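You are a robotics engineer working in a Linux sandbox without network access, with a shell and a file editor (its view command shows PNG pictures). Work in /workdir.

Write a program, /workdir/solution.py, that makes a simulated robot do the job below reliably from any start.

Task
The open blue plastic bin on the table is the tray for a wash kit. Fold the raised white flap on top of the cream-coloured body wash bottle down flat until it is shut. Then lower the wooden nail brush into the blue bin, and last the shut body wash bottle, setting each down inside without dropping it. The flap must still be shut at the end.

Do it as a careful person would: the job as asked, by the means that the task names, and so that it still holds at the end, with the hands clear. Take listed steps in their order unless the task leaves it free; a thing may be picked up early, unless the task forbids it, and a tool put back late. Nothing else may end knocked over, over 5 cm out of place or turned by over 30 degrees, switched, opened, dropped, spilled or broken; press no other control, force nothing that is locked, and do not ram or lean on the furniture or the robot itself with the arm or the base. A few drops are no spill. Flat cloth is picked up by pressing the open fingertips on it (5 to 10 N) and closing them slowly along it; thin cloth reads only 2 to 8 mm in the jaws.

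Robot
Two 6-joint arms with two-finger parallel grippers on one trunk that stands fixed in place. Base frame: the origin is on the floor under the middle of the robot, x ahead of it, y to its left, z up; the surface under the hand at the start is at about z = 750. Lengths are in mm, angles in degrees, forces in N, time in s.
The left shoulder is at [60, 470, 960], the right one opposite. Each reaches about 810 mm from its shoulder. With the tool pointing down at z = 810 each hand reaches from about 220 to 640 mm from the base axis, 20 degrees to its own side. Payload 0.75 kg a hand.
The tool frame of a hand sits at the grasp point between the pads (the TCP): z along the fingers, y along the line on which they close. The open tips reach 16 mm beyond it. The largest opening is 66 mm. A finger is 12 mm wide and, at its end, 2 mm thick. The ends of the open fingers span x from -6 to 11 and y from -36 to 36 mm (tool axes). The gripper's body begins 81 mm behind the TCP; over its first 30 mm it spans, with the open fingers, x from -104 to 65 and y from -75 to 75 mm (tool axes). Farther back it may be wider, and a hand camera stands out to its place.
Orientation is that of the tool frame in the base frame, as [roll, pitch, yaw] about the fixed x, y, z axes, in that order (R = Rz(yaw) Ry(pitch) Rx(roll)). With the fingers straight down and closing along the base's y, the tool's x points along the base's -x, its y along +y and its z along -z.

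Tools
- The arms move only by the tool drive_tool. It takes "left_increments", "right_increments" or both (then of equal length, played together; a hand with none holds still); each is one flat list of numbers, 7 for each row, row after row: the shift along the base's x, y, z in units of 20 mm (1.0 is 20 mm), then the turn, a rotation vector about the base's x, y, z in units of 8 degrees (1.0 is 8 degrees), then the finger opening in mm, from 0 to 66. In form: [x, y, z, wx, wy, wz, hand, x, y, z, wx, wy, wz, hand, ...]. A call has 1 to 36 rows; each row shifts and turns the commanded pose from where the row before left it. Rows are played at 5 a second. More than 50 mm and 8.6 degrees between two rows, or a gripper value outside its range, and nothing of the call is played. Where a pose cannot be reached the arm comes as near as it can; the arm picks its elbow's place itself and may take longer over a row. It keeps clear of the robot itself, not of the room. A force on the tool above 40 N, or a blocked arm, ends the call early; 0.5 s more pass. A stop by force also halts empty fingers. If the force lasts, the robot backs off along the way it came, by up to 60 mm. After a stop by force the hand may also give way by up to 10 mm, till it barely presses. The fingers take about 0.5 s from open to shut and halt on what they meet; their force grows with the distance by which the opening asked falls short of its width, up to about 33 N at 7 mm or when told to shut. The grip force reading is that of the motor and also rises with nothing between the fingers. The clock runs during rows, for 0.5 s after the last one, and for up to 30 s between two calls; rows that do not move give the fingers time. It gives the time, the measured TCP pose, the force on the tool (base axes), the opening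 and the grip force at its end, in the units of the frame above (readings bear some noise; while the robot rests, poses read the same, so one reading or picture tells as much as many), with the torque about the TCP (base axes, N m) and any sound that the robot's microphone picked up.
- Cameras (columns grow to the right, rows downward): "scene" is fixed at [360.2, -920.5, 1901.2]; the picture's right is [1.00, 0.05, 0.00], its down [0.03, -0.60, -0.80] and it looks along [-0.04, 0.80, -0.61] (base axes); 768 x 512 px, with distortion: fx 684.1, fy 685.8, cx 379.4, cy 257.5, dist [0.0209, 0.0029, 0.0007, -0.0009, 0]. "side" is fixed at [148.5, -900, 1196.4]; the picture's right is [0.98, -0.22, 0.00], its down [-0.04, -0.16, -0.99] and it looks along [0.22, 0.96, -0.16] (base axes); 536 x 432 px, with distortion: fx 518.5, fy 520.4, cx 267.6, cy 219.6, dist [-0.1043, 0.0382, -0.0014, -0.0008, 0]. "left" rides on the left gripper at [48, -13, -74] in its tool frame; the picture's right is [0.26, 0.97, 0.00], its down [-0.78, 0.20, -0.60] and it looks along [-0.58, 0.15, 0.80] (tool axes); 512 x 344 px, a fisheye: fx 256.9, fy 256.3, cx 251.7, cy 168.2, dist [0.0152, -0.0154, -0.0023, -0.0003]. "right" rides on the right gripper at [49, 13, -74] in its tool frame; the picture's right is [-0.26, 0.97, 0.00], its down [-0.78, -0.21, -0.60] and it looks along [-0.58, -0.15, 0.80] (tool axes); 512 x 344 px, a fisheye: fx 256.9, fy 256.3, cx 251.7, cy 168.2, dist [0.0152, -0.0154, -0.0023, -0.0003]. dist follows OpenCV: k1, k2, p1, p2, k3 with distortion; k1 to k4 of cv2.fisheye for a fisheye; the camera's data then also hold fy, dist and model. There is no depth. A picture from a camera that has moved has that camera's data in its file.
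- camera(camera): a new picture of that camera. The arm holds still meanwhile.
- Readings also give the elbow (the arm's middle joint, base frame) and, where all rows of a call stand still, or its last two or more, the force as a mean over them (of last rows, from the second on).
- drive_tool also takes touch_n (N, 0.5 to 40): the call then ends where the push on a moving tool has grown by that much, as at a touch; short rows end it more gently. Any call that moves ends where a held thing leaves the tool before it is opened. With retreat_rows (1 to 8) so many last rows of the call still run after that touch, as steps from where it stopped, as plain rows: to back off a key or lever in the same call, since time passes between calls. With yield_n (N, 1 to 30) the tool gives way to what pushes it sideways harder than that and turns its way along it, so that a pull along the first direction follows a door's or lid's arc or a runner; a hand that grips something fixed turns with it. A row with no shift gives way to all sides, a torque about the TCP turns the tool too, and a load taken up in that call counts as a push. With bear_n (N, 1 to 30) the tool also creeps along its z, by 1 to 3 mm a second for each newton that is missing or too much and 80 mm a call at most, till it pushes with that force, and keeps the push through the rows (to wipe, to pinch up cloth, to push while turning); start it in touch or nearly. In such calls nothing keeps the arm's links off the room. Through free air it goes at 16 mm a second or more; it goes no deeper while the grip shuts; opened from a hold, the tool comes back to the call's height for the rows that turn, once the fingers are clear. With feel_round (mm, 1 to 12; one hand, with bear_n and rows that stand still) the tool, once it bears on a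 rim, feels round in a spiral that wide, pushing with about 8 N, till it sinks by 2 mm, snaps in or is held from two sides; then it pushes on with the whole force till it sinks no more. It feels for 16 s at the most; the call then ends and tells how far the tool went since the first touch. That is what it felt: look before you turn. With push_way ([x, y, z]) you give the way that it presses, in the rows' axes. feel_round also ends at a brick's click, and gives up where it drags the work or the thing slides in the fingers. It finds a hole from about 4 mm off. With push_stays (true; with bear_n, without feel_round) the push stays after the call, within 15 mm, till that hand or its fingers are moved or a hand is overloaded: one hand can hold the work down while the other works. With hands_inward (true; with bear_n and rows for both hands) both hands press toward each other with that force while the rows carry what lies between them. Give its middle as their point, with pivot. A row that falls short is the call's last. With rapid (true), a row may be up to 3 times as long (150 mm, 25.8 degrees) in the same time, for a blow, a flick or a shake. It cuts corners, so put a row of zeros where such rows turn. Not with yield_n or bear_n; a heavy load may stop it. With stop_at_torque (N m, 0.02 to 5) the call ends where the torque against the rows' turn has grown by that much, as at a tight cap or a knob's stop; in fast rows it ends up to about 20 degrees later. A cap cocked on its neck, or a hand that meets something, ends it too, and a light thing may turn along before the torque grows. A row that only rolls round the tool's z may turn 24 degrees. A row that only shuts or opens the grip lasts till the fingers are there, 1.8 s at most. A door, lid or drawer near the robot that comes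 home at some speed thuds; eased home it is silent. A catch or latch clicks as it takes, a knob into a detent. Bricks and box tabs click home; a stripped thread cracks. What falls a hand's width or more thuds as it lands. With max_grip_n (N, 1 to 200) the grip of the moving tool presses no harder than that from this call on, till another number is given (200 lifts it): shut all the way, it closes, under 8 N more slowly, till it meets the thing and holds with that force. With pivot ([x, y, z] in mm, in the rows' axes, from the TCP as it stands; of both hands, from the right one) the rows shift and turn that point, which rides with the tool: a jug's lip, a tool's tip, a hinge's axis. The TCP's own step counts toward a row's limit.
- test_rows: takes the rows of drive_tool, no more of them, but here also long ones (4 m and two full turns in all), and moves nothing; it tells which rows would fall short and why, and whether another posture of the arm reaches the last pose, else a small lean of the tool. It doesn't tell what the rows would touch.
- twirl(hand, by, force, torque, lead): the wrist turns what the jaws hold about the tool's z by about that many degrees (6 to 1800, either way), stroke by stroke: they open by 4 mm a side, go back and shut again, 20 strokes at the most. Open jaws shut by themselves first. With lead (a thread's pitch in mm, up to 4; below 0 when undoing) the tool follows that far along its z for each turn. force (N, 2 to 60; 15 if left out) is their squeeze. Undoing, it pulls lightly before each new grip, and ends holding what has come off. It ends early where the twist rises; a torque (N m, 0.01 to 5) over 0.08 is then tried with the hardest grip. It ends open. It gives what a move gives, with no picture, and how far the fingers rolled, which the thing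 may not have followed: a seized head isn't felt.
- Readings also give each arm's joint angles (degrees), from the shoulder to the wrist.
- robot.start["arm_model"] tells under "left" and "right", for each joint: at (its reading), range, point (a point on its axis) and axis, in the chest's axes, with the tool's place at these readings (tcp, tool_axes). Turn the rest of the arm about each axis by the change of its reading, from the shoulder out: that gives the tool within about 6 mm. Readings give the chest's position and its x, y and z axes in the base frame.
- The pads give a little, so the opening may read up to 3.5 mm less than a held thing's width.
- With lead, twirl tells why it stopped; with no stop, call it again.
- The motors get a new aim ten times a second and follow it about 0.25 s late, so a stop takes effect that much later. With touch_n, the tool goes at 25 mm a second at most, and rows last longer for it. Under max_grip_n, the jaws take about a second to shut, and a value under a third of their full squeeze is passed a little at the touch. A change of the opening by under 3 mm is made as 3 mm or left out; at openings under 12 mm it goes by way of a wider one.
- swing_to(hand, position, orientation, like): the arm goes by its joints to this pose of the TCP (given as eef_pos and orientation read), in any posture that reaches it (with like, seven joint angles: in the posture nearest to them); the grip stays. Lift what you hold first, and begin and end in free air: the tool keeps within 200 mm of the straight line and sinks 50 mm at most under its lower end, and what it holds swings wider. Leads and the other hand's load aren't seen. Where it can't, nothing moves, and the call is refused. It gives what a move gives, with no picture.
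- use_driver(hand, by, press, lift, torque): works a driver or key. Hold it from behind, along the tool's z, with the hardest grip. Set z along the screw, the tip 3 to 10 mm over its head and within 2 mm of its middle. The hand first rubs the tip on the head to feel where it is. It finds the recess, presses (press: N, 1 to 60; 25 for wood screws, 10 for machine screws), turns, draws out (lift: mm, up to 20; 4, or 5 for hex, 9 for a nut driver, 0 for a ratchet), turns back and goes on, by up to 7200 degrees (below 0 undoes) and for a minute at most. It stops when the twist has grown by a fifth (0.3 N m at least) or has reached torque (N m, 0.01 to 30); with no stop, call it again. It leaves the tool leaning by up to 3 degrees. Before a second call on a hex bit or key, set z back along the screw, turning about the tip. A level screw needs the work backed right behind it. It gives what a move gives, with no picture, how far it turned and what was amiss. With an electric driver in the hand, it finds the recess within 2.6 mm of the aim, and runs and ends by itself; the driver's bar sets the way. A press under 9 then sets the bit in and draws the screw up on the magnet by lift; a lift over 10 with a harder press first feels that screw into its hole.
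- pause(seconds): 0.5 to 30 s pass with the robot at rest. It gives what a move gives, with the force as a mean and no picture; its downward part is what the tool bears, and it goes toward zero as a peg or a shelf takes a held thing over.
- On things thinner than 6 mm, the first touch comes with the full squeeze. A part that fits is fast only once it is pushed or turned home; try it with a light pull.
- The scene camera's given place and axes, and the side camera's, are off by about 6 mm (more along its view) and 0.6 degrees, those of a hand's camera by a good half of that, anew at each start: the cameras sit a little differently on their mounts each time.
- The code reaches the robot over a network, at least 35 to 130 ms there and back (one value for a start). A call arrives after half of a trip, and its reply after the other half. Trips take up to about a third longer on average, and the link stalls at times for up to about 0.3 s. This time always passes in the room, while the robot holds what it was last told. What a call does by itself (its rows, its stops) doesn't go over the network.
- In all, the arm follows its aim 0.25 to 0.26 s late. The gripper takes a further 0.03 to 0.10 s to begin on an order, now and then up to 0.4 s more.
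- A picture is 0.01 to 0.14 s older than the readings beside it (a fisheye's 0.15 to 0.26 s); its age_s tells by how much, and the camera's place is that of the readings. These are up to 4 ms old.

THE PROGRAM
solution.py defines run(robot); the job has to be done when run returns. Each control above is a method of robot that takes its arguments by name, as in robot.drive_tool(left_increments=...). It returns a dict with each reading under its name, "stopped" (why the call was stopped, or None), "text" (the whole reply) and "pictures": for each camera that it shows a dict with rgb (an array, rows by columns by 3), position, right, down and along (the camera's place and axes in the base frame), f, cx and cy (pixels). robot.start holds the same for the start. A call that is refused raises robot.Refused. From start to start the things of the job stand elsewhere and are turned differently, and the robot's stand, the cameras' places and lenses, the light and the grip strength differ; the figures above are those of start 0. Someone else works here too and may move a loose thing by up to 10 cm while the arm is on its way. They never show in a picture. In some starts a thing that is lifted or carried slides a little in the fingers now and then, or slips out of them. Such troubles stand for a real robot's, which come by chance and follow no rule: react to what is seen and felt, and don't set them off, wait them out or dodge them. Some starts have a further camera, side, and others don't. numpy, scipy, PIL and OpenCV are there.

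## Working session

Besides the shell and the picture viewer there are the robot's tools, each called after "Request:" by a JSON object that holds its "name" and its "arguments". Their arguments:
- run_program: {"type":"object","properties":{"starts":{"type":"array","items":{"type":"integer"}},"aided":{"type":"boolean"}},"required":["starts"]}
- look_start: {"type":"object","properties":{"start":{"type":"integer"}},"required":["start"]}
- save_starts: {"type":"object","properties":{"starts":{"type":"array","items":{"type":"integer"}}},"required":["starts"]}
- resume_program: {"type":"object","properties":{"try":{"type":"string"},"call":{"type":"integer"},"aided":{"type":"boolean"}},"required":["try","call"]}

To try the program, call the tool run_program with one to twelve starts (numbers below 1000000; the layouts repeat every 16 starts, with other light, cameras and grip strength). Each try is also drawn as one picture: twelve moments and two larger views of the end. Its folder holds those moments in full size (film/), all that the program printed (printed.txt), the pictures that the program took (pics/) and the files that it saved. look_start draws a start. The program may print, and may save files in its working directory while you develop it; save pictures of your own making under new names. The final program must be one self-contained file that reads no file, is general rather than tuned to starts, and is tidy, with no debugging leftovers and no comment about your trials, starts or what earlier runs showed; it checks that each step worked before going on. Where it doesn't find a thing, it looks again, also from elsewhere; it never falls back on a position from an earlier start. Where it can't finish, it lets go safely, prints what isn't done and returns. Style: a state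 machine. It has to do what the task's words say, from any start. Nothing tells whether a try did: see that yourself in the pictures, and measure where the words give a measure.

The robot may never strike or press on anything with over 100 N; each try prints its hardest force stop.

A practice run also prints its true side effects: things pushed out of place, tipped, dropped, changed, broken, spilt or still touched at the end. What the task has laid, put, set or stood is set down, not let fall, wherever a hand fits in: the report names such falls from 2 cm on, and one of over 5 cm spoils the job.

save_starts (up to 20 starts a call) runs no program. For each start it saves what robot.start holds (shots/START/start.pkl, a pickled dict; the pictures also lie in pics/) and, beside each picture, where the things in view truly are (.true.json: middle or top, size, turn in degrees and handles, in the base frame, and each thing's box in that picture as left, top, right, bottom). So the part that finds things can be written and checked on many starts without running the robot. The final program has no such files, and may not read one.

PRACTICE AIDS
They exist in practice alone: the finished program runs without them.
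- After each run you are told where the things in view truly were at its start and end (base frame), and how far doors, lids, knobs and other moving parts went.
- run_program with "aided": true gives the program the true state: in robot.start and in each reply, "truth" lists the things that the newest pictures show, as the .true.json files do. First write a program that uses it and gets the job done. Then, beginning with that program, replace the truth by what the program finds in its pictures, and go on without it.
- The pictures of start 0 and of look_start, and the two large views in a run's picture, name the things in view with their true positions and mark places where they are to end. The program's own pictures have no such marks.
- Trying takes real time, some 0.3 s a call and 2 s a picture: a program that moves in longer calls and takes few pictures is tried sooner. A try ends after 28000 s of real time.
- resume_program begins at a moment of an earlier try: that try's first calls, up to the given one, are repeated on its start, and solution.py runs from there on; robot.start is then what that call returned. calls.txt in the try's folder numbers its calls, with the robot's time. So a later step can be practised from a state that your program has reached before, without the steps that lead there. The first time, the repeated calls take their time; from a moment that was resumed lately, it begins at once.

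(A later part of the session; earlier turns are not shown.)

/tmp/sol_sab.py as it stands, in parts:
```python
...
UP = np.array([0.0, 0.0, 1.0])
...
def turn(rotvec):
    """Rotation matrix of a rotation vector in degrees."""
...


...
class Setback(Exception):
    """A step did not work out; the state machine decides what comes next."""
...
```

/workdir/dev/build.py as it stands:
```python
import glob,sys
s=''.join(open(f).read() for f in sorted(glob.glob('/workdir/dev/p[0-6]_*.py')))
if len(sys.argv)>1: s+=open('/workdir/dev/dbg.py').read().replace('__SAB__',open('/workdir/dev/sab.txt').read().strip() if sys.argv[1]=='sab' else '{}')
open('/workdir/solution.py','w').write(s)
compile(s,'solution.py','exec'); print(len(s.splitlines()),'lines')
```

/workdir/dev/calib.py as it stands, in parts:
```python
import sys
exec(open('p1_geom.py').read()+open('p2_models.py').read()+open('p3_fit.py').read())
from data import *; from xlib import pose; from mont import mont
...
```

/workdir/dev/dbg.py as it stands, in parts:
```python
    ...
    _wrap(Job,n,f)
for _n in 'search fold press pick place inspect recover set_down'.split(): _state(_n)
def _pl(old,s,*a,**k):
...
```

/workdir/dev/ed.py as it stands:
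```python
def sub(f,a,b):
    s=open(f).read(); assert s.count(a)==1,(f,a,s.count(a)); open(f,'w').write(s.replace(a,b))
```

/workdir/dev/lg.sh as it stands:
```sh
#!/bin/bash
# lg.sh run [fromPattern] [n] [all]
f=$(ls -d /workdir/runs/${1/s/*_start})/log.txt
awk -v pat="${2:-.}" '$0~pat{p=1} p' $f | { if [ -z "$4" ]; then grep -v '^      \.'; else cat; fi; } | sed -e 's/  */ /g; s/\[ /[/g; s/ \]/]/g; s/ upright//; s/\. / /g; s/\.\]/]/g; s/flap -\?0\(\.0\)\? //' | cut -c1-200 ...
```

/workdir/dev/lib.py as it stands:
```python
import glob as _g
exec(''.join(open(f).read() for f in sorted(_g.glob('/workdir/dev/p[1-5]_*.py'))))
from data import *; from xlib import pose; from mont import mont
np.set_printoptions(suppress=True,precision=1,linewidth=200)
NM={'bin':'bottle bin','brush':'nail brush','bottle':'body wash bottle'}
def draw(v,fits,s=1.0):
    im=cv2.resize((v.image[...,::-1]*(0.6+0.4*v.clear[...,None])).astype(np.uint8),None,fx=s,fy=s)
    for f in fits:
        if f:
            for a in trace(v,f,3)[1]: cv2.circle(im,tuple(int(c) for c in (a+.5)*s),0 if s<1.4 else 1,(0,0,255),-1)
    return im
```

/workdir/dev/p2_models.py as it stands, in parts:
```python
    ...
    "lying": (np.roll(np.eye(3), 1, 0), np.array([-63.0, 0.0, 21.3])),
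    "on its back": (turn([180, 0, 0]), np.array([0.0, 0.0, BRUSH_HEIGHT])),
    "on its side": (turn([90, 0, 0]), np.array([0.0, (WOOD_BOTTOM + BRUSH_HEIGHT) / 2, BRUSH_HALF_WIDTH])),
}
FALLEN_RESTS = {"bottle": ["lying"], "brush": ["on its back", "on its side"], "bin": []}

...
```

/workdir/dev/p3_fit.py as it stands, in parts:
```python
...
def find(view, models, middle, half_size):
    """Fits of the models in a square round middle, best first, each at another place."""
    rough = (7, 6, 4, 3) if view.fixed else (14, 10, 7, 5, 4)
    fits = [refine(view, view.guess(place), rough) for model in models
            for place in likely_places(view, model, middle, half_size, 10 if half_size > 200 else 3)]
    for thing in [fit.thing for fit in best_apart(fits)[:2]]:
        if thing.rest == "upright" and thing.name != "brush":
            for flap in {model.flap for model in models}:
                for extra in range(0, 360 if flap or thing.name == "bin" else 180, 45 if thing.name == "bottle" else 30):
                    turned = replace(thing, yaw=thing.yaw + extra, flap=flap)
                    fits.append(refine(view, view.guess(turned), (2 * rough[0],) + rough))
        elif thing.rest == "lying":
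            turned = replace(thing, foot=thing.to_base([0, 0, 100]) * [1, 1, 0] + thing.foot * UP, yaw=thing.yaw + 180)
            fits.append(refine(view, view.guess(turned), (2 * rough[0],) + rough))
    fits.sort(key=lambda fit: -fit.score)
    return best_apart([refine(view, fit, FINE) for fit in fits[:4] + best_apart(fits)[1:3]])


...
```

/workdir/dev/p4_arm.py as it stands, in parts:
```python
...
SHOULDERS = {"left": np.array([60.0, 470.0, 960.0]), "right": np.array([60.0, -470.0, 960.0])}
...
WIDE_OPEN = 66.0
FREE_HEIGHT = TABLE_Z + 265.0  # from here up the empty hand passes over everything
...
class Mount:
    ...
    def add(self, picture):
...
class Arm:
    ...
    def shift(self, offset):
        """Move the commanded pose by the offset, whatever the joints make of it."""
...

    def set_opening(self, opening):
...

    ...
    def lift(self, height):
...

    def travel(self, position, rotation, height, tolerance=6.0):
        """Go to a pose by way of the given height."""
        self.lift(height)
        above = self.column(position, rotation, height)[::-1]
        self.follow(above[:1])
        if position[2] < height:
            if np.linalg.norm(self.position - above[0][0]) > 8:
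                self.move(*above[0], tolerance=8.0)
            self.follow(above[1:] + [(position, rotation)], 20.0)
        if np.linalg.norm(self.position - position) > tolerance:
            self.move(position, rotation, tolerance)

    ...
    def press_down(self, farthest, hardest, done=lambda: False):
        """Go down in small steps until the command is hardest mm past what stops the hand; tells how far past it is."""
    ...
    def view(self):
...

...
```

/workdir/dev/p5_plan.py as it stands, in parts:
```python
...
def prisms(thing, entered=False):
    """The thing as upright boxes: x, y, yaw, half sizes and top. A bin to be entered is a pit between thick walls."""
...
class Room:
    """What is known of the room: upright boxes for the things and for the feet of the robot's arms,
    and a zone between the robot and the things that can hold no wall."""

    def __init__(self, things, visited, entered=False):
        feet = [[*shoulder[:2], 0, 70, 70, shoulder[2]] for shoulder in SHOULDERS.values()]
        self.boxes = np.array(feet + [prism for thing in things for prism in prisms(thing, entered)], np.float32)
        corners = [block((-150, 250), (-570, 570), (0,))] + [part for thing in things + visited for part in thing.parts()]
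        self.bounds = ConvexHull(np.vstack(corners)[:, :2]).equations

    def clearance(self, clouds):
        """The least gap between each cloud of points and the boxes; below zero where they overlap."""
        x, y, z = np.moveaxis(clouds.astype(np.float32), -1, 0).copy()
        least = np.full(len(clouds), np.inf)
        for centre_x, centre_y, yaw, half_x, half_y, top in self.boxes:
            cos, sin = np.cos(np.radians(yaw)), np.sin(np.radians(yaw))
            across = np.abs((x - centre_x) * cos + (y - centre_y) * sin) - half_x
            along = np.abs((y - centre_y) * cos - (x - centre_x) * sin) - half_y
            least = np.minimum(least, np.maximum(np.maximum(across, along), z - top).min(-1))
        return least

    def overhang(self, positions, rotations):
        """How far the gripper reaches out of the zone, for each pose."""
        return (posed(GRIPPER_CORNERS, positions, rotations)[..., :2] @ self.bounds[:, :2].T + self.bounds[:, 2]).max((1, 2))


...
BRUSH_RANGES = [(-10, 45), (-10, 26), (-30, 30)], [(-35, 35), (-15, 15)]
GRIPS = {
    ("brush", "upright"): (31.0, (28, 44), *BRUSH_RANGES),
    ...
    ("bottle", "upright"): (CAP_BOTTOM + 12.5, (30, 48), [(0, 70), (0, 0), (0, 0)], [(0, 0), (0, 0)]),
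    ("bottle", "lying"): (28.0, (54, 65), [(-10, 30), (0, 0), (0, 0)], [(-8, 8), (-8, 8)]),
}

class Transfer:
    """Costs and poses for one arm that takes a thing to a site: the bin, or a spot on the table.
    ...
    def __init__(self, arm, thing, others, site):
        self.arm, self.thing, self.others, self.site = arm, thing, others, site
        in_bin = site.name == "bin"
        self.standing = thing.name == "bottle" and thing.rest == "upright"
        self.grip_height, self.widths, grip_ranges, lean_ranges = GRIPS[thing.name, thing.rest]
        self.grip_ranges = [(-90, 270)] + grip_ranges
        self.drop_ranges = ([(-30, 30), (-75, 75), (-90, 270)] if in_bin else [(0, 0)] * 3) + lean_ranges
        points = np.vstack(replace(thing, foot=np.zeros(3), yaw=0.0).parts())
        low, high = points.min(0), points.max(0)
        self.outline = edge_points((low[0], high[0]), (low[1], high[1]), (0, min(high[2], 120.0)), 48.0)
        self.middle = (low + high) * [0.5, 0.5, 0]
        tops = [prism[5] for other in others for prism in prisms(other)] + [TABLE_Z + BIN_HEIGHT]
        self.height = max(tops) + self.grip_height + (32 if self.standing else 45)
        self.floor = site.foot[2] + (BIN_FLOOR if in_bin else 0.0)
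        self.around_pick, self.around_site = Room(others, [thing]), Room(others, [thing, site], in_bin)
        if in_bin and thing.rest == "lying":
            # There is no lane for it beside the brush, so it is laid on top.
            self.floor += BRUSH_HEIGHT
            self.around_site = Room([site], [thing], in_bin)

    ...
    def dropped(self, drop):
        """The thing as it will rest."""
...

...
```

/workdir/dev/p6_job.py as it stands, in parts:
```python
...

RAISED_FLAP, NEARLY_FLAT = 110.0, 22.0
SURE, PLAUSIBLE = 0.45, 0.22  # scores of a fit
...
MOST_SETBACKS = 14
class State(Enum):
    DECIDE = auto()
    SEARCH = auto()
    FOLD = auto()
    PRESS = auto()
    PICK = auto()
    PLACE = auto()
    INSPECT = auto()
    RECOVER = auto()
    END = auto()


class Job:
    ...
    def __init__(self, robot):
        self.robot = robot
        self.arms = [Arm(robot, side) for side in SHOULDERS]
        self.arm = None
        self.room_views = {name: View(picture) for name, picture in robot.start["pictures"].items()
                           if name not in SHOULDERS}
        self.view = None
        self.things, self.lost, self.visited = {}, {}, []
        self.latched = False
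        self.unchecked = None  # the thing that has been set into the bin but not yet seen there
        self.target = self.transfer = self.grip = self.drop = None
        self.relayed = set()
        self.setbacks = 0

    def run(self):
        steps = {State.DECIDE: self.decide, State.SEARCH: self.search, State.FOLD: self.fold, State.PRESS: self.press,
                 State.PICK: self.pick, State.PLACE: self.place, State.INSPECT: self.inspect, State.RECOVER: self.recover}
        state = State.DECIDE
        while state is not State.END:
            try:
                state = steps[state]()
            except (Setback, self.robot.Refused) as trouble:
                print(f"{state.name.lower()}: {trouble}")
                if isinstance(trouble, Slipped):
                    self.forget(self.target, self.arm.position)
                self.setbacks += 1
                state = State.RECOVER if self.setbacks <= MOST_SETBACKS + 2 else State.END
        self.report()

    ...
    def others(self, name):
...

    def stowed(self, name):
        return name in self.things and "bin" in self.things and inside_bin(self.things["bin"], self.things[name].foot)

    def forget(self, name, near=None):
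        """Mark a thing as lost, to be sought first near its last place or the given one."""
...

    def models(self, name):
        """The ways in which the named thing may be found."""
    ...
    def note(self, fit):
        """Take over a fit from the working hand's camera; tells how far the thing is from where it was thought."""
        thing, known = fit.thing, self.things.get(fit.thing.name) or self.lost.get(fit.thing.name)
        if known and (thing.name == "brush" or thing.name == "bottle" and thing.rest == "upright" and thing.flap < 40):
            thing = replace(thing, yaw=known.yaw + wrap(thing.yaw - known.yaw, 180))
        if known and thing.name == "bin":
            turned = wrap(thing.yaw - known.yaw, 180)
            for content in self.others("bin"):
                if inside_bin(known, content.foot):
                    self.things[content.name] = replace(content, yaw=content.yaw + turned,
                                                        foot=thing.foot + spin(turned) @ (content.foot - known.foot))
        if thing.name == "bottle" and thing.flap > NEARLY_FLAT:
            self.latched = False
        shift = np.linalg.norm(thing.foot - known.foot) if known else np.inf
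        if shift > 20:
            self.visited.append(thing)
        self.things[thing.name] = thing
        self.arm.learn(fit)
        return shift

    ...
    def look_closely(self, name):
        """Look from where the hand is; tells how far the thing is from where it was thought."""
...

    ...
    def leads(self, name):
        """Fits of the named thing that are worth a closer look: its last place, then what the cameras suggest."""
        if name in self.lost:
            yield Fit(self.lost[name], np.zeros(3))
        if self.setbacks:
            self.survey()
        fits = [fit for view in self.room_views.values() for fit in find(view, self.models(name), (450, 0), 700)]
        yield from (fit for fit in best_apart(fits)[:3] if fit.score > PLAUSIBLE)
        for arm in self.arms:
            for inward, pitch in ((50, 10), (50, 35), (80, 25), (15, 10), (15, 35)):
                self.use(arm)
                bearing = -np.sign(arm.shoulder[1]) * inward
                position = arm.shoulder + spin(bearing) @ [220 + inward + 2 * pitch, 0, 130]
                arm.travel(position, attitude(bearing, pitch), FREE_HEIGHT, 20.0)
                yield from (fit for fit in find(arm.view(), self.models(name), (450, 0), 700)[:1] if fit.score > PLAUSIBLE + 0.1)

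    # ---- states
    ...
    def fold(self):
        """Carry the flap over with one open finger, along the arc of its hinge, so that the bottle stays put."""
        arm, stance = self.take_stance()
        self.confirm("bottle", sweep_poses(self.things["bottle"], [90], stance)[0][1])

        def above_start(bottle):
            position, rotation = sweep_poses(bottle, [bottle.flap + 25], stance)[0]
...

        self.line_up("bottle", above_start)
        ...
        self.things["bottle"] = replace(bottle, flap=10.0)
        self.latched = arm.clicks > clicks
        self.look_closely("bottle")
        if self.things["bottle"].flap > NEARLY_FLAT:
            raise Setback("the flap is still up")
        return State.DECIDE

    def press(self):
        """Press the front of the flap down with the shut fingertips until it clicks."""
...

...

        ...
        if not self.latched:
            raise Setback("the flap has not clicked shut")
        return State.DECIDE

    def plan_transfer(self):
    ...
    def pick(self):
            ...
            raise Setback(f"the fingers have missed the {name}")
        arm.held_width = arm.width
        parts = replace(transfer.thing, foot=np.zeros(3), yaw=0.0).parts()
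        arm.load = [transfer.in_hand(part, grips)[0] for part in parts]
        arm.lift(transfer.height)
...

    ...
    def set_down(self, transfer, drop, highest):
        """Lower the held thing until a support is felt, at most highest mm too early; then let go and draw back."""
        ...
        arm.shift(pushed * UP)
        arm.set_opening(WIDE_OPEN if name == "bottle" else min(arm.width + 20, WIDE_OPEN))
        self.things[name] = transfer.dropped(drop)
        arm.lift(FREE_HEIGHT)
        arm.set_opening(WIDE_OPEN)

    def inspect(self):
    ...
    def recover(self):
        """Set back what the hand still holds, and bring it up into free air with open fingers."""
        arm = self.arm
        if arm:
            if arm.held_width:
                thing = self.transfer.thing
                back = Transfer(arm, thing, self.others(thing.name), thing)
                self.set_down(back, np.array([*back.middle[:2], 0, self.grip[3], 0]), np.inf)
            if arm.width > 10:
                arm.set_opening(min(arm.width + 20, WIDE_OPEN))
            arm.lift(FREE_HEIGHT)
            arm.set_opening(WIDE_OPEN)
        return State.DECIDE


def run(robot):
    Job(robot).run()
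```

```bash
cd /workdir/dev; python3 - <<'EOF'
from ed import sub
# platform
sub('p5_plan.py','''    """What is known of the room: upright boxes for the things and for the feet of the robot's arms,
    and a zone between the robot and the things that can hold no wall."""

    def __init__(self, things, visited, entered=False):
        feet = [[*shoulder[:2], 0, 70, 70, shoulder[2]] for shoulder in SHOULDERS.values()]
        self.boxes = np.array(feet + [prism for thing in things for prism in prisms(thing, entered)], np.float32)
''','''    """What is known of the room: upright boxes for the things and for the robot's trunk,
    and a zone between the robot and the things that can hold no wall."""
    TRUNK = [[0, 0, 0, 165, 560, 825]] + [[*shoulder[:2], 0, 70, 70, shoulder[2]] for shoulder in SHOULDERS.values()]

    def __init__(self, things, visited, entered=False):
        self.boxes = np.float32(self.TRUNK + [prism for thing in things for prism in prisms(thing, entered)])
''')
# bottle on its edge
sub('p2_models.py','''    "on its back": (turn''','''    "on its edge": (turn([0, 90, 0]), np.array([-63.0, 0.0, 34.3])),
    "on its back": (turn''')
sub('p2_models.py','''{"bottle": ["lying"],''','''{"bottle": ["lying", "on its edge"],''')
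sub('p5_plan.py','''    ("bottle", "lying"): (28.0, (54, 65), [(-10, 30), (0, 0), (0, 0)], [(-8, 8), (-8, 8)]),
''','''    ("bottle", "lying"): (28.0, (54, 65), *FALLEN_BOTTLE_RANGES),
    ("bottle", "on its edge"): (38.0, (32, 65), *FALLEN_BOTTLE_RANGES),
''')
sub('p5_plan.py','''GRIPS = {''','''FALLEN_BOTTLE_RANGES = [(-10, 30), (0, 0), (0, 0)], [(-8, 8), (-8, 8)]
GRIPS = {''')
sub('p5_plan.py','''if in_bin and thing.rest == "lying":''','''if in_bin and thing.name == "bottle" and not self.standing:''')
sub('p3_fit.py','''        elif thing.rest == "lying":''','''        elif thing.name == "bottle":''')
# job
sub('p6_job.py','''    RECOVER = auto()
''','''    RECOVER = auto()
    RELEASE = auto()
''')
sub('p6_job.py','''        self.relayed = set()
        self.setbacks = 0
''','''        self.handled, self.relayed = set(), set()
        self.presses = self.setbacks = 0
''')
sub('p6_job.py','''        steps = {State.DECIDE: self.decide, State.SEARCH: self.search, State.FOLD: self.fold, State.PRESS: self.press,
                 State.PICK: self.pick, State.PLACE: self.place, State.INSPECT: self.inspect, State.RECOVER: self.recover}
''','''        steps = {State.DECIDE: self.decide, State.SEARCH: self.search, State.FOLD: self.fold,
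                 State.PRESS: self.press, State.PICK: self.pick, State.PLACE: self.place,
                 State.INSPECT: self.inspect, State.RECOVER: self.recover, State.RELEASE: self.release}
''')
sub('p6_job.py','''                state = State.RECOVER if self.setbacks <= MOST_SETBACKS + 2 else State.END
''','''                if state is State.RECOVER:
                    state = State.RELEASE
                else:
                    state = State.RECOVER if self.setbacks <= MOST_SETBACKS + 4 or self.holding() else State.END
''')
sub('p6_job.py','''    def stowed(self, name):''','''    def holding(self):
        return bool(self.arm and self.arm.held_width)

    def stowed(self, name):''')
sub('p6_job.py','''        if thing.name == "bottle" and thing.flap > NEARLY_FLAT:
            self.latched = False
''','''        if thing.name == "bottle" and self.latched:
            self.latched = thing.flap < SPRUNG_FLAP or thing.rest != "upright"
            thing = replace(thing, flap=0.0) if self.latched else thing
''')
sub('p6_job.py','''RAISED_FLAP, NEARLY_FLAT = 110.0, 22.0''','''RAISED_FLAP, SPRUNG_FLAP, NEARLY_FLAT = 110.0, 30.0, 22.0''')
sub('p6_job.py','''        fits = [fit for view in self.room_views.values() for fit in find(view, self.models(name), (450, 0), 700)]
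''','''        area = (self.lost[name].foot, 300) if name in self.handled else ((450, 0), 700)
        fits = [fit for view in self.room_views.values() for fit in find(view, self.models(name), *area)]
''')
sub('p6_job.py','''                yield from (fit for fit in find(arm.view(), self.models(name), (450, 0), 700)[:1] if fit.score > PLAUSIBLE + 0.1)
''','''                fits = find(arm.view(), self.models(name), *area)
                yield from (fit for fit in fits[:1] if fit.score > PLAUSIBLE + 0.1)
''')
sub('p6_job.py','''        self.latched = arm.clicks > clicks
        self.look_closely("bottle")
        self.latched |= pushed > 28 and self.things["bottle"].flap < 4
''','''        self.latched = arm.clicks > clicks
        self.look_closely("bottle")
        # A flap that is shut already gives no click: it then has to look flat after each firm press.
        self.presses += 1
        self.latched |= pushed > 28 and self.things["bottle"].flap < 3 * min(self.presses, 4)
''')
sub('p6_job.py','''        arm.held_width = arm.width
''','''        arm.held_width = arm.width
        self.handled.add(name)
''')
sub('p6_job.py','''        arm = self.arm
        if arm:
            if arm.held_width:
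                thing = self.transfer.thing
                back = Transfer(arm, thing, self.others(thing.name), thing)
                self.set_down(back, np.array([*back.middle[:2], 0, self.grip[3], 0]), np.inf)
            if arm.width > 10:
                arm.set_opening(min(arm.width + 20, WIDE_OPEN))
            arm.lift(FREE_HEIGHT)
            arm.set_opening(WIDE_OPEN)
        return State.DECIDE
''','''        arm = self.arm
        if self.holding():
            thing = self.transfer.thing
            back = Transfer(arm, thing, self.others(thing.name), thing)
            self.set_down(back, np.array([*back.middle[:2], 0, self.grip[3], 0]), np.inf)
        elif arm:
            arm.draw_back(arm.width + 20 if arm.width > 10 else arm.opening)
        return State.DECIDE

    def release(self):
        """As a last resort, lower what the hand holds onto whatever is below, and let go there."""
        arm = self.arm
        if self.holding():
            try:
                arm.shift(arm.press_down(400.0, 5.0) * UP)
            finally:
                self.forget(self.target, arm.position)
                arm.set_opening(WIDE_OPEN)
        arm.aim = arm.rotation
        arm.draw_back(WIDE_OPEN)
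        return State.DECIDE
''')
sub('p6_job.py','''        arm.set_opening(WIDE_OPEN if name == "bottle" else min(arm.width + 20, WIDE_OPEN))
        self.things[name] = transfer.dropped(drop)
        arm.lift(FREE_HEIGHT)
        arm.set_opening(WIDE_OPEN)
''','''        self.things[name] = transfer.dropped(drop)
        arm.draw_back(WIDE_OPEN if name == "bottle" else arm.width + 20)
''')
sub('p4_arm.py','''    def travel(self, position''','''    def draw_back(self, opening):
        """Open the fingers so far, rise into free air, and open them fully there."""
        self.set_opening(min(opening, WIDE_OPEN))
        self.lift(FREE_HEIGHT)
        self.set_opening(WIDE_OPEN)

    def travel(self, position''')
sub('dbg.py',"inspect recover set_down","inspect recover release set_down")
EOF
grep -n "things\[name\] = transfer.dropped" -B8 -A3 p6_job.py
```

```text
426-        arm, name = self.arm, self.target
427-        position, rotation = one(transfer.drop_poses(self.grip[None], drop[None]))
428-        arm.travel(arm.raised(position, rotation, position[2] + 45), rotation, transfer.height, tolerance=4.0)
429-        arm.move(arm.raised(position, rotation, position[2] + 22), rotation, tolerance=3.0)
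430-        pushed = arm.press_down(50.0, 5.0)
431-        if pushed < 5 or arm.position[2] > position[2] + highest:
432-            raise Setback(f"the {name} does not come to rest where it should")
433-        arm.shift(pushed * UP)
434:        self.things[name] = transfer.dropped(drop)
435-        arm.draw_back(WIDE_OPEN if name == "bottle" else arm.width + 20)
436-
437-    def inspect(self):
```

```bash
cd /workdir/dev; python3 - <<'EOF'
from ed import sub
sub('p6_job.py','''            raise Setback("the flap has not clicked shut")
''','''            raise Setback("the flap has not clicked shut")
        self.handled.add("bottle")
''')
EOF
cat > sab.txt <<'EOF'
{(300,105):[('brush',150,np.array([-40.,-40,0]),[48,0,0]),('bottle',25,None,0)],(271,132):[('brush',110,np.array([-20.,20,0]),[-60,0,0]),('bottle',90,np.array([140.,-60,0]),[0,28,0])],(273,68):[('brush',170,np.array([-120.,-40,0]),[50,0,0]),('bottle',110,np.array([90.,0,0]),[0,-28,0])],(235,217):[('brush',40,None,0),('bottle',100,np.array([120.,-100,0]),[25,0,0])]}
EOF
python3 build.py sab; cat t3.py | head -40; timeout 500 python3 t3.py 2>&1 | tail -40 | cut -c1-200
```

```text
1711 lines
from lib import *
import time,sys
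class Rb: pass
def layout(i):
    s=pickle.load(open(f'/workdir/shots/{i}/start.pkl','rb')); T={}
    for cam in('scene','side'):
        T.update({t['name']:t for t in json.load(open(f'/workdir/shots/{i}/pics/000_{cam}.true.json'))['things']})
    r=Rb(); r.start=s
    return {h:Arm(r,h) for h in SHOULDERS},{n:Thing(n,np.array([*T[m]['centre'][:2],750.]),T[m]['yaw']) for n,m in NM.items()}
def gap(tr,g,d):
    P,R=tr.drop_poses(g[None],d[None]); cl=np.concatenate([posed(np.vstack([FINGER_POINTS,BODY_POINTS[tr.arm.side]]),P,R),posed(tr.in_hand(tr.outline,g[None]),P,R)],1)
    return 'gap %.0f d %.0f/%.0f'%(tr.around_site.clearance(cl)[0],tr.arm.solve(*tr.pick_poses(g[None]))[1][0],tr.arm.solve(P,R)[1][0])
if __name__=='__main__':
  np.set_printoptions(precision=0)
  for i in map(int,sys.argv[1:]):
    arms,th=layout(i)
    print(i,'sweep',[(h,*[np.round(x,1) for x in plan_sweep(a,th['bottle'],[th['bin']])]) for h,a in arms.items()])
    for name in('brush','bottle'):
        others=[t for n,t in th.items() if n!=name]; res=None
        for h,a in arms.items():
            if a.distance(th['bin'].foot)>800: continue
            tr=Transfer(a,th[name],others,th['bin']); t0=time.time(); g,d,c=tr.plan(); t1=time.time()-t0
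            if c>UNFIT and name=='brush':
                v,c2=minimise(lambda v:tr.drop_cost(v[:,:4],v[:,4:])+(v[:,1]/30)**2+(v[:,2]/24)**2,tr.grip_ranges+tr.drop_ranges); g,d=v[:4],v[4:]; print('   ideal',h,'%.1f'%c2,g,d,gap(tr,g,d))
                if c2<UNFIT: res=res or tr.dropped(d)
            else:
                print('  ',name,h,'cost %.1f'%c,g,d,gap(tr,g,d),'t %.1f'%t1); res=res or tr.dropped(d)
        th[name]=res
```

```bash
cd /workdir/dev; timeout 550 python3 t3.py 0 6 7 8 13 14 2>&1 | cut -c1-200
```

```text
0 sweep [('left', array([ 0., -0.,  0.]), np.float64(0.0)), ('right', array([ 0., 40., -7.]), np.float64(2538.6))]
   brush left cost 2.6 [-13.   0.  19.  -2.] [ -1. -38. 188.   0.   4.] gap 18 d 547/317 t 0.6
   bottle left cost 0.0 [-80.   0.   0.   0.] [-16.  41. -74.   0.   0.] gap 26 d 449/297 t 0.4
6 sweep [('left', array([ 1., -0., -0.]), np.float64(0.0)), ('right', array([  1., -40.,  30.]), np.float64(2319.7))]
   brush left cost 2.4 [-55.   1.  17.   1.] [  5. -43.  -1.  -2.   4.] gap 18 d 539/259 t 0.4
   bottle left cost 0.1 [100.   0.   0.   0.] [ 11.  40. 245.   0.   0.] gap 26 d 346/351 t 0.4
7 sweep [('left', array([ 1., -0.,  0.]), np.float64(0.0)), ('right', array([ 0., 36., 16.]), np.float64(5.1))]
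   brush left cost 7.2 [259. -10.  26.   7.] [  3. -25.  -0.   3.   9.] gap 19 d 566/298 t 0.7
   bottle left cost 0.4 [260.   0.   0.   0.] [-18.  50.  90.   0.   0.] gap 22 d 429/288 t 0.3
8 sweep [('left', array([ 0., -0.,  0.]), np.float64(0.0)), ('right', array([ 1., 32., -0.]), np.float64(2.8))]
   brush left cost 2.2 [208.   1.  15.  -1.] [ -5. -41.   1.   2.   4.] gap 18 d 547/349 t 0.5
   bottle left cost 0.1 [80.  0.  0.  0.] [ -8.  42. 109.   0.   0.] gap 25 d 435/391 t 0.4
13 sweep [('left', array([ 0., -0.,  0.]), np.float64(0.0)), ('right', array([ 0., 23., -1.]), np.float64(2.0))]
   brush left cost 2.6 [183.  -3.  19.   0.] [  2. -21. 180.  -0.   7.] gap 20 d 529/390 t 0.5
   bottle left cost 0.2 [-79.   0.   0.   0.] [ 7. 52. 14.  0.  0.] gap 26 d 468/430 t 0.4
14 sweep [('left', array([ 1., -0.,  0.]), np.float64(0.0)), ('right', array([ 0., 40., 14.]), np.float64(5.6))]
   brush left cost 19.8 [  9.  26.   1. -16.] [ -6. -37. 207.  11. -12.] gap 12 d 586/282 t 0.7
   bottle left cost 0.1 [260.   0.   0.   0.] [ 8. 41.  6.  0.  0.] gap 26 d 441/314 t 0.4
```

Request:
{"name": "run_program", "arguments": {"starts": [58,55,59,54], "aided": true}}

```text
start 58: the program ran to its end; ended at 317 s after 171 calls; force stops 0; side effects: none; picture: runs/016_start58/film.png
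truly, at the start (base frame, mm): body wash bottle flip lid middle [292.0, 76.0, 944.0], turned to 110.0 degrees (shut 0.0, open 150.0); nail brush middle [512.0, 137.0, 767.0], turned 127.0 degrees; bottle bin middle [368.0, 418.0, 812.0], turned -45.0 degrees; body wash bottle middle [300.0, 105.0, 838.0], turned 165.0 degrees; kitchen scale tare button middle [554.0, -515.0, 769.0], slid to -0.0 (shut 0.0, open 2.0); bottle cap middle [600.0, -280.0, 831.0], turned -85.0 degrees; kitchen scale middle [640.0, -460.0, 759.0], turned -90.0 degrees; medium travel bottle middle [600.0, -280.0, 793.0], turned -85.0 degrees; bottle cap middle [690.0, -285.0, 831.0], turned -95.0 degrees; medium travel bottle middle [690.0, -285.0, 793.0], turned -95.0 degrees
truly, at the end (base frame, mm): body wash bottle flip lid middle [399.0, 430.0, 934.0], turned to -0.0 degrees (shut 0.0, open 150.0); nail brush middle [338.0, 388.0, 772.0], turned 133.0 degrees; bottle bin middle [368.0, 418.0, 812.0], turned -45.0 degrees; body wash bottle middle [400.0, 430.0, 842.0], turned -141.0 degrees; bottle cap middle [600.0, -280.0, 831.0], turned -85.0 degrees
truly, parts that move: body wash bottle flip lid turns from 0 (shut) to 150 (open) degrees: 110 at the start, -0 to 110 on the way, -0 at the end; kitchen scale tare button slides from 0 (shut) to 2 (open) mm: -0 at the start, -0 to -0 on the way, -0 at the end; white spray button slides from 0 (shut) to 5 (open) mm: -0 at the start, -0 to -0 on the way, -0 at the end; blue spray button slides from 0 (shut) to 5 (open) mm: -0 at the start, -0 to -0 on the way, -0 at the end; soap pump slides from 0 (shut) to 11 (open) mm: -0 at the start, -0 to -0 on the way, -0 at the end; pump swivel turns from 0 (shut) to 360 (open) degrees: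 0 at the start, 0 to 0 on the way, 0 at the end
pick: the brush does not show from close by
pick: the thing has slipped out of the fingers
place: the bottle does not come to rest where it should
The flap is shut, and brush and bottle are in the bin.

start 55: the program ran to its end; ended at 377 s after 210 calls; force stops 1, the hardest at 40 N; side effects: jar was pushed out of place; picture: runs/016_start55/film.png
truly, at the start (base frame, mm): body wash bottle flip lid middle [242.0, 125.0, 944.0], turned to 110.0 degrees (shut 0.0, open 150.0); nail brush middle [508.0, 26.0, 767.0], turned -23.0 degrees; bottle bin middle [328.0, 359.0, 812.0], turned 47.0 degrees; body wash bottle middle [271.0, 132.0, 838.0], turned 103.0 degrees; kitchen scale tare button middle [504.0, -515.0, 769.0], slid to -0.0 (shut 0.0, open 2.0); bottle cap middle [550.0, -280.0, 831.0], turned -85.0 degrees; kitchen scale middle [590.0, -460.0, 759.0], turned -90.0 degrees; medium travel bottle middle [550.0, -280.0, 793.0], turned -85.0 degrees; bottle cap middle [640.0, -285.0, 831.0], turned -95.0 degrees; medium travel bottle middle [640.0, -285.0, 793.0], turned -95.0 degrees; jar lid middle [419.0, -150.0, 779.0], turned 0.0 degrees; mixing cup middle [735.0, -395.0, 800.0], turned 0.0 degrees; travel jar middle [419.0, -150.0, 766.0], turned 0.0 degrees
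truly, at the end (base frame, mm): body wash bottle flip lid middle [279.0, 368.0, 934.0], turned to -0.0 degrees (shut 0.0, open 150.0); nail brush middle [362.0, 327.0, 771.0], turned 60.0 degrees; bottle bin middle [328.0, 359.0, 812.0], turned 47.0 degrees; body wash bottle middle [279.0, 367.0, 842.0], turned 133.0 degrees; bottle cap middle [550.0, -280.0, 831.0], turned -85.0 degrees; jar lid middle [403.0, -206.0, 779.0], turned 37.0 degrees; travel jar middle [403.0, -206.0, 766.0], turned 37.0 degrees
truly, parts that move: body wash bottle flip lid turns from 0 (shut) to 150 (open) degrees: 110 at the start, -0 to 110 on the way, -0 at the end; kitchen scale tare button slides from 0 (shut) to 2 (open) mm: -0 at the start, -0 to -0 on the way, -0 at the end; white spray button slides from 0 (shut) to 5 (open) mm: -0 at the start, -0 to -0 on the way, -0 at the end; blue spray button slides from 0 (shut) to 5 (open) mm: -0 at the start, -0 to -0 on the way, -0 at the end
pick: the thing has slipped out of the fingers
pick: the brush is not as it was
pick: the hand cannot get to its place
The flap is shut, and brush and bottle are in the bin.

start 59: the program ran to its end; ended at 153 s after 96 calls; force stops 0; side effects: none; picture: runs/016_start59/film.png
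truly, at the start (base frame, mm): body wash bottle flip lid middle [293.0, 90.0, 944.0], turned to 110.0 degrees (shut 0.0, open 150.0); nail brush middle [601.0, 165.0, 767.0], turned -110.0 degrees; bottle bin middle [418.0, 366.0, 812.0], turned 131.0 degrees; body wash bottle middle [273.0, 68.0, 838.0], turned -43.0 degrees; kitchen scale tare button middle [554.0, -465.0, 769.0], slid to -0.0 (shut 0.0, open 2.0); kitchen scale middle [640.0, -410.0, 759.0], turned -90.0 degrees; bottle cap middle [600.0, -230.0, 831.0], turned -85.0 degrees; medium travel bottle middle [600.0, -230.0, 793.0], turned -85.0 degrees; bottle cap middle [690.0, -235.0, 831.0], turned -95.0 degrees
truly, at the end (base frame, mm): body wash bottle flip lid middle [273.0, 68.0, 930.0], turned to -0.0 degrees (shut 0.0, open 150.0); nail brush middle [436.0, 160.0, 767.0], turned -90.0 degrees; bottle bin middle [415.0, 370.0, 813.0], turned 130.0 degrees; body wash bottle middle [273.0, 68.0, 838.0], turned -43.0 degrees; jar lid middle [534.0, -100.0, 779.0], turned 0.0 degrees; travel jar middle [534.0, -100.0, 766.0], turned 0.0 degrees
truly, parts that move: body wash bottle flip lid turns from 0 (shut) to 150 (open) degrees: 110 at the start, -0 to 110 on the way, -0 at the end; kitchen scale tare button slides from 0 (shut) to 2 (open) mm: -0 at the start, -0 to -0 on the way, -0 at the end; white spray button slides from 0 (shut) to 5 (open) mm: -0 at the start, -0 to -0 on the way, -0 at the end; blue spray button slides from 0 (shut) to 5 (open) mm: -0 at the start, -0 to -0 on the way, -0 at the end
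pick: the brush is not as it was
pick: the hand cannot get to its place
recover: the hand cannot rise
release: the hand cannot rise
recover: the hand cannot rise
release: the hand cannot rise
recover: the hand cannot rise
release: the hand cannot rise
recover: the hand cannot rise
release: the hand cannot rise
recover: the hand cannot rise
release: the hand cannot rise
recover: the hand cannot rise
release: the hand cannot rise
recover: the hand cannot rise
release: the hand cannot rise
recover: the hand cannot rise
release: the hand cannot rise
recover: the hand cannot rise
release: the hand cannot rise
Not done: the brush is not in the bin; the bottle is not in the bin

start 54: the program ran to its end; ended at 251 s after 145 calls; force stops 0; side effects: none; picture: runs/016_start54/film.png
truly, at the start (base frame, mm): body wash bottle flip lid middle [216.0, 194.0, 944.0], turned to 110.0 degrees (shut 0.0, open 150.0); nail brush middle [392.0, 66.0, 767.0], turned -44.0 degrees; bottle bin middle [327.0, 400.0, 812.0], turned -54.0 degrees; body wash bottle middle [235.0, 217.0, 838.0], turned 139.0 degrees; kitchen scale tare button middle [504.0, -465.0, 769.0], slid to -0.0 (shut 0.0, open 2.0); kitchen scale middle [590.0, -410.0, 759.0], turned -90.0 degrees; bottle cap middle [550.0, -230.0, 831.0], turned -85.0 degrees; medium travel bottle middle [550.0, -230.0, 793.0], turned -85.0 degrees; mixing cup middle [735.0, -345.0, 800.0], turned 0.0 degrees
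truly, at the end (base frame, mm): body wash bottle flip lid middle [408.0, 463.0, 774.0], turned to -0.0 degrees (shut 0.0, open 150.0); nail brush middle [300.0, 379.0, 771.0], turned -53.0 degrees; bottle bin middle [327.0, 400.0, 812.0], turned -54.0 degrees; body wash bottle middle [336.0, 411.0, 799.0], turned -54.0 degrees; kitchen scale tare button middle [504.0, -465.0, 769.0], slid to -0.0 (shut 0.0, open 2.0); bottle cap middle [550.0, -230.0, 831.0], turned -85.0 degrees
truly, parts that move: body wash bottle flip lid turns from 0 (shut) to 150 (open) degrees: 110 at the start, -0 to 110 on the way, -0 at the end; kitchen scale tare button slides from 0 (shut) to 2 (open) mm: -0 at the start, -0 to -0 on the way, -0 at the end; white spray button slides from 0 (shut) to 5 (open) mm: -0 at the start, -0 to -0 on the way, -0 at the end; blue spray button slides from 0 (shut) to 5 (open) mm: -0 at the start, -0 to -0 on the way, -0 at the end
pick: the thing has slipped out of the fingers
pick: the thing has slipped out of the fingers
The flap is shut, and brush and bottle are in the bin.
```

```bash
cd /workdir/dev; ./lg.sh 016s59 'PICK brush' 48 a | cut -c1-200
```

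```text
PICK brush call 45 t 77
 transfer left bin [413.1 359.8 750] 131 [38.4 -0.3 19.5 -14.6] [2.4 -42.9 -2.3 -1.4 4.7] cost [4.1] [1.9]
 .46 t81 l n3 d[1.6 1.4 15] at [266.7 58.4 1016.3] F [0 1 -9] w 65.7 rerr 0.3 s522
 .47 t84 l n16 d[247 60.8 -16.5] at [507.9 121.2 1015.9] F [-18 13 -7] w 65.7 rerr 3.7 s547
 see#8 brush z1014 s0.95 sh1.00 [597.3 162.8 750] yaw 71 lean [-0.3 2.3 2.4] rise -2.8 err [-3.7 -2.2] 0.8
 .49 t87 l n5 d[29.1 65.4 1.9] at [538.8 185.2 1020.5] F [-23 14 -10] w 65.7 rerr 0.6 s563
 !! moved nail brush [601.0, 165.0, 767.0] -> [548.0, 181.0, 767.0] yaw -110.0 -120.0 tilt 0
 .50 t91 l n15 d[37.6 -20.1 -180.1] at [577.9 165.5 842.3] F [5 -3 6] w 65.7 rerr 0.7 s553
 .51 t92 l n3 d[2.8 -7.3 7.6] at [578.2 160.5 844.7] F [-23 15 0] w 65.7 rerr 0.5 s556
 see#9 brush z842 s0.87 sh0.83 [545.7 176.7 750] yaw 60 lean [0.1 2.1 2.4] rise -4.3 err [-2.3 -4.3] -0.2
 ** SETBACK Setback('the brush is not as it was')
RECOVER brush call 52 t 92
 .53 t96 l n17 d[-40.7 24.4 196.9] at [543.7 181.9 1017.2] F [6 -4 -6] w 65.7 rerr 0.6 s569
PICK brush call 53 t 96
 transfer left bin [413.1 359.8 750] 131 [251.6 2.6 22.7 3.9] [-1.3 -11.9 4.6 0.6 3.9] cost [1.3] [1.6]
 .54 t103 l n26 d[-34.8 42.5 -3.3] at [508.5 222.5 1022.6] F [26 -15 8] w 65.7 rerr 4.7 s561
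 see#10 brush z1018 s0.98 sh1.00 [549.8 176.5 750] yaw 60 lean [-0.5 1.9 2.4] rise -3.4 err [1.8 -4.5] 0.5
 .56 t105 l n3 d[7.8 -19.5 -18] at [514.2 208.6 1023.9] F [2 0 5] w 65.7 rerr 1.3 s561
 .57 t108 l n15 d[29.4 -18.9 -181.3] at [542.9 187 844.5] F [4 -1 7] w 65.7 rerr 0.7 s544
 .58 t110 l n3 d[9.4 1.1 7.3] at [547.6 188.3 847.5] F [-21 12 1] w 65.7 rerr 1.0 s548
 see#11 brush z844 s0.71 sh1.00 [547.9 176.7 750] yaw 60 lean [-0.6 2.3 2.4] rise -2.9 err [-0.1 -4.3] 0.4
 .60 t112 l n7 d[-14.9 -34.7 -41.1] at [533.4 156.8 807.8] F [-14 10 3] w 65.7 rerr 0.9 s546
 .61 t113 l n4 d[2.9 0.8 -23.3] at [538.4 157 786.7] F [-4 3 5] w 65.7 rerr 0.8 s546
 see#12 brush z784 s0.75 sh0.75 [547.5 176.6 750] yaw 60 lean [-0.3 2.4 2.4] rise -3.2 err [-0.5 -4.4] -0.1
 .63 t115 l n3 d[-5.5 -2 -2.3] at [533.1 156.2 782.5] F [-15 9 3] w 65.7 rerr 0.5 s546
 .64 t116 l n3 d[3.4 -1.5 2.2] at [534 155.2 781.2] F [-12 9 4] w 65.7 rerr 0.4 s547
 .65 t117 l n3 d[4.2 -0.5 22.1] at [534.4 154.7 781.6] F [11 -7 -7] w 65.7 rerr 0.2 s547
 .66 t118 l n3 d[0.8 1.8 2.4] at [535.9 155.3 785.5] F [24 -17 -6] w 65.7 rerr 0.3 s547
 .67 t120 l n2 d[0 0 0] at [535.7 155.7 786] F [22 -14 -0] w 35.6 rerr 0.4 s547
 SABOTAGE 170 [-120 -40 0]
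 .68 t123 l n14 d[-16.6 11.8 173.2] at [526.7 164 953.5] F [6 -3 -7] w 35.5 held [14.3 24 -18.5] tilt 1 z 917.0 rerr 0.2 s568
 .69 t126 l n21 d[-147.3 -19.2 -11.5] at [444.6 193.9 937.2] F [9 -6 3] w 35.5 held [5.4 30.1 -12.2] tilt 37 z 900.0 rerr 11.8 s596
 .70 t127 l n11 d[-65.1 -45.2 9.6] at [437.2 194.5 925.1] F [-12 10 -1] w 35.5 held [5.8 30.5 -12.1] tilt 40 z 889.0 rerr 9.0 s594
 .71 t128 l n12 d[-57.1 -46.5 20.8] at [432.3 194.1 909.9] F [4 -3 2] w 35.5 held [4.7 30.9 -10.9] tilt 42 z 874.0 rerr 6.5 s593
 .72 t129 l n12 d[-52.4 -45.9 36.1] at [426.2 194.6 897.2] F [-9 8 1] w 35.5 held [4.8 31.4 -10.2] tilt 45 z 862.0 rerr 4.1 s591
 .73 t130 l n13 d[-46.5 -46.1 48.3] at [423.1 194.7 882.1] F [-14 11 -0] w 35.5 held [4.9 31.3 -9.1] tilt 47 z 847.0 rerr 2.2 s591
 ** SETBACK Setback('the hand cannot get to its place')
RECOVER brush call 73 t 130
SET_DOWN brush call 73 t 130
 !! moved bottle bin [418.0, 366.0, 812.0] -> [416.0, 368.0, 813.0] yaw 131.0 130.0 tilt 0
 .74 t131 l n13 d[-33.7 24.7 129.4] at [416.6 200 874.4] F [23 -17 -3] w 35.3 held [4.4 32 -8.4] tilt 49 z 840.0 rerr 1.0 s588
 ** SETBACK Setback('the hand cannot rise')
 ** SETBACK Setback('the hand cannot rise')
RELEASE brush call 74 t 131
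 .75 t132 l n2 d[0 0 -4] at [414.4 202.1 870.2] F [28 -20 -3] w 35.3 held [4.6 30.9 -8.2] tilt 49 z 836.0 rerr 1.6 s587
 .76 t133 l n2 d[1.1 -1 -4] at [414.4 202 870.2] F [-11 9 -4] w 35.3 held [4.6 31 -8.2] tilt 49 z 836.0 rerr 1.6 s587
 .77 t134 l n2 d[1.1 -1 -4] at [416.7 200.2 872.7] F [-20 15 -0] w 35.3 held [4.3 31.8 -8.7] tilt 48 z 838.0 rerr 0.9 s588
 .78 t135 l n2 d[0 0 10.5] at [416.5 200.3 874.5] F [21 -14 -3] w 35.3 held [4.5 31.7 -8.5] tilt 49 z 840.0 rerr 1.0 s588
```

```bash
cd /workdir/dev; ./lg.sh 016s55 'SABOTAGE' 70 | cut -c1-200; grep -n STOP ../runs/016_start55/log.txt | cut -c1-250
```

```text
 SABOTAGE 110 [-20 20 0]
 ** SETBACK Slipped('the thing has slipped out of the fingers')
RECOVER brush call 63 t 117
SEARCH brush call 64 t 118
 see#11 brush z1020 s0.26 sh1.00 on its side [312.8 -60.8 750] yaw -179 lean [2.9 0 1.5] rise -1.3 err [-107.2 46.2] -5.7
 see#12 brush z1026 s0.10 sh1.00 [381.2 -88.8 750] yaw 106 lean [2.8 0.1 1.5] rise -1.0 err [-38.8 18.2] -81.0
 see#13 brush z1013 s1.03 sh1.00 on its back [408.8 -113.1 750] yaw 8 lean [-2.8 2 0] rise -2.8 err [-11.2 -6.1] 0.6
PICK brush call 73 t 136
 transfer right brush [320 0 750] 90 [194.7 -1.4 -4.7 0] [0 0 0 -1.4 -1] cost [0.2] [0.4]
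 see#14 brush z1009 s1.03 sh1.00 on its back [404.4 -119.7 750] yaw -172 lean [-3.6 3.2 0] rise -5.8 err [-15.6 -12.7] 1.3
 see#15 brush z840 s0.79 sh1.00 on its back [417.9 -109.8 750] yaw -172 lean [-2.6 0.8 0] rise -11.5 err [-2.1 -2.8] 0.9
 see#16 brush z839 s0.97 sh1.00 on its back [418.5 -108.8 750] yaw -172 lean [-2 0.3 0] rise -13.8 err [-1.5 -1.8] 1.1
 see#17 brush z775 s0.78 sh1.00 on its back [419.4 -107 750] yaw -172 lean [-1.4 0.3 0] rise -13.8 err [-0.6 -0] 1.1
PLACE brush call 89 t 175
SET_DOWN brush call 89 t 175
 !! moved nail brush [321.0, -1.0, 767.0] -> [321.0, -1.0, 767.0] yaw -92.0 -92.0 tilt 0
PICK brush call 104 t 199
 transfer left bin [317.9 352.2 750] 48 [162.3 0.3 22.8 1.3] [4.1 -34.3 180 -0 7.8] cost [1.1] [2.7]
 see#18 brush z1009 s0.92 sh1.00 on its back [316.7 -11.5 750] yaw 89 lean [2.9 -0.3 1.5] rise -3.7 err [-4.3 -10.5] 1.0
 !! moved nail brush [321.0, -1.0, 767.0] -> [268.0, -5.0, 767.0] yaw -92.0 -92.0 tilt 0
 see#19 brush z838 s0.70 sh0.77 on its back [267.9 -11.7 750] yaw 89 lean [2.8 -1 1.5] rise -12.3 err [-0.1 -6.7] 1.4
 ** SETBACK Setback('the brush is not as it was')
RECOVER brush call 111 t 215
PICK brush call 112 t 220
 transfer left bin [317.9 352.2 750] 48 [240.7 0 22.2 0.6] [4.6 -20.5 180.4 0.3 8] cost [1] [2.9]
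 see#20 brush z1016 s0.98 sh1.00 on its back [263 -10.8 750] yaw 89 lean [2.8 -0.6 1.5] rise -13.6 err [-5 -5.8] 0.9
 see#21 brush z839 s0.86 sh1.00 on its back [262.3 -11.4 750] yaw 90 lean [2.9 -0.8 1.5] rise -14.9 err [-5.7 -6.4] 1.5
 see#22 brush z775 s0.84 sh0.80 on its back [261 -12.4 750] yaw 89 lean [2.4 -0.8 1.5] rise -13.1 err [-7 -7.4] 1.4
PLACE brush call 124 t 240
 see#23 bin z1023 s0.64 sh0.40 [327.7 342.8 750] yaw 48 lean [2.3 1 1.5] rise -13.0 err [-0.3 -16.2] 0.7
 plan left bin [4.8 -37.4 195.2 -2 6.3] 3.3
SET_DOWN brush call 126 t 245
INSPECT None call 144 t 270
 see#24 bin z1037 s0.83 sh0.91 [325.8 356.3 750] yaw 48 lean [3 0.9 1.5] rise -7.4 err [-2.2 -2.7] 0.9
 see#25 brush z1042 s0.87 sh1.00 on its back [364.1 320.8 754] yaw -119 lean [2.2 0.9 1.5] rise -11.4 err [2.1 -6.2] 0.9
PICK bottle call 146 t 274
 transfer left bin [325.8 356.3 750] 48 [259.6 0 0 0] [-20.5 39.8 87.3 0 0] cost [0.1] [0.1]
 see#26 bottle z1011 s0.85 sh1.00 [264.4 122.6 750] yaw 104 lean [2.6 -0.4 1.5] rise -4.0 err [-6.6 -9.4] 0.7
 see#27 bottle z985 s0.84 sh1.00 [265.1 123.6 750] yaw 104 lean [2.7 -0.4 1.5] rise -2.0 err [-5.9 -8.4] 1.3
 see#28 bottle z920 s0.74 sh1.00 [265.3 123.1 750] yaw 105 lean [2.6 0 1.5] rise -0.9 err [-5.7 -8.9] 1.7
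 SABOTAGE 90 [140 -60 0]
 ** SETBACK Setback('the hand cannot get to its place')
RECOVER bottle call 162 t 304
SET_DOWN bottle call 162 t 304
PICK bottle call 178 t 329
 transfer left bin [325.8 356.3 750] 48 [259.7 0 0 0] [-19 39.7 89.1 0 0] cost [0.1] [0.1]
 see#29 bottle z1017 s0.89 sh1.00 [267.1 125.9 750] yaw 103 lean [2.6 -0.1 1.5] rise -1.5 err [-6.9 -8.1] 0.1
 see#30 bottle z984 s0.89 sh1.00 [267.7 126.1 750] yaw 103 lean [2.7 -0.1 1.5] rise -1.6 err [-6.3 -7.9] 0.4
 see#31 bottle z921 s0.76 sh1.00 [267.4 125.8 750] yaw 104 lean [2.7 0.3 1.5] rise -0.6 err [-6.6 -8.2] 0.8
PLACE bottle call 189 t 346
 see#32 bin z1127 s0.75 sh0.64 [320.5 353.3 750] yaw 48 lean [2.5 2.1 1.5] rise -4.1 err [-7.5 -5.7] 0.8
 plan left bin [-20.7 40.1 86.5 0 0] 0.1
SET_DOWN bottle call 191 t 349
INSPECT None call 207 t 370
 see#33 bin z1029 s0.81 sh0.94 [320.3 351 750] yaw 48 lean [2.7 1 1.5] rise -2.4 err [-7.7 -8] 0.6
 see#34 bottle z1030 s0.67 sh0.99 [272.5 358.9 754] yaw 132 lean [2.2 0.6 1.5] rise -1.4 err [-6.5 -8.1] -1.0
END 376.8 210 real 520
189:      .159 t300 l n3 d[-7.7  9.3 19.1] at [394.6  70.  988.4] F [-11.   9.  -7.] w 37.6 flap -0.0 held [-31.6   6.  -77.4] tilt 26 z 821.0 ax [24.6  2.5] rerr 2.6 s604 STOP row 2 (left hand): the force on the tool passed its limit at 40 N (the re
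```

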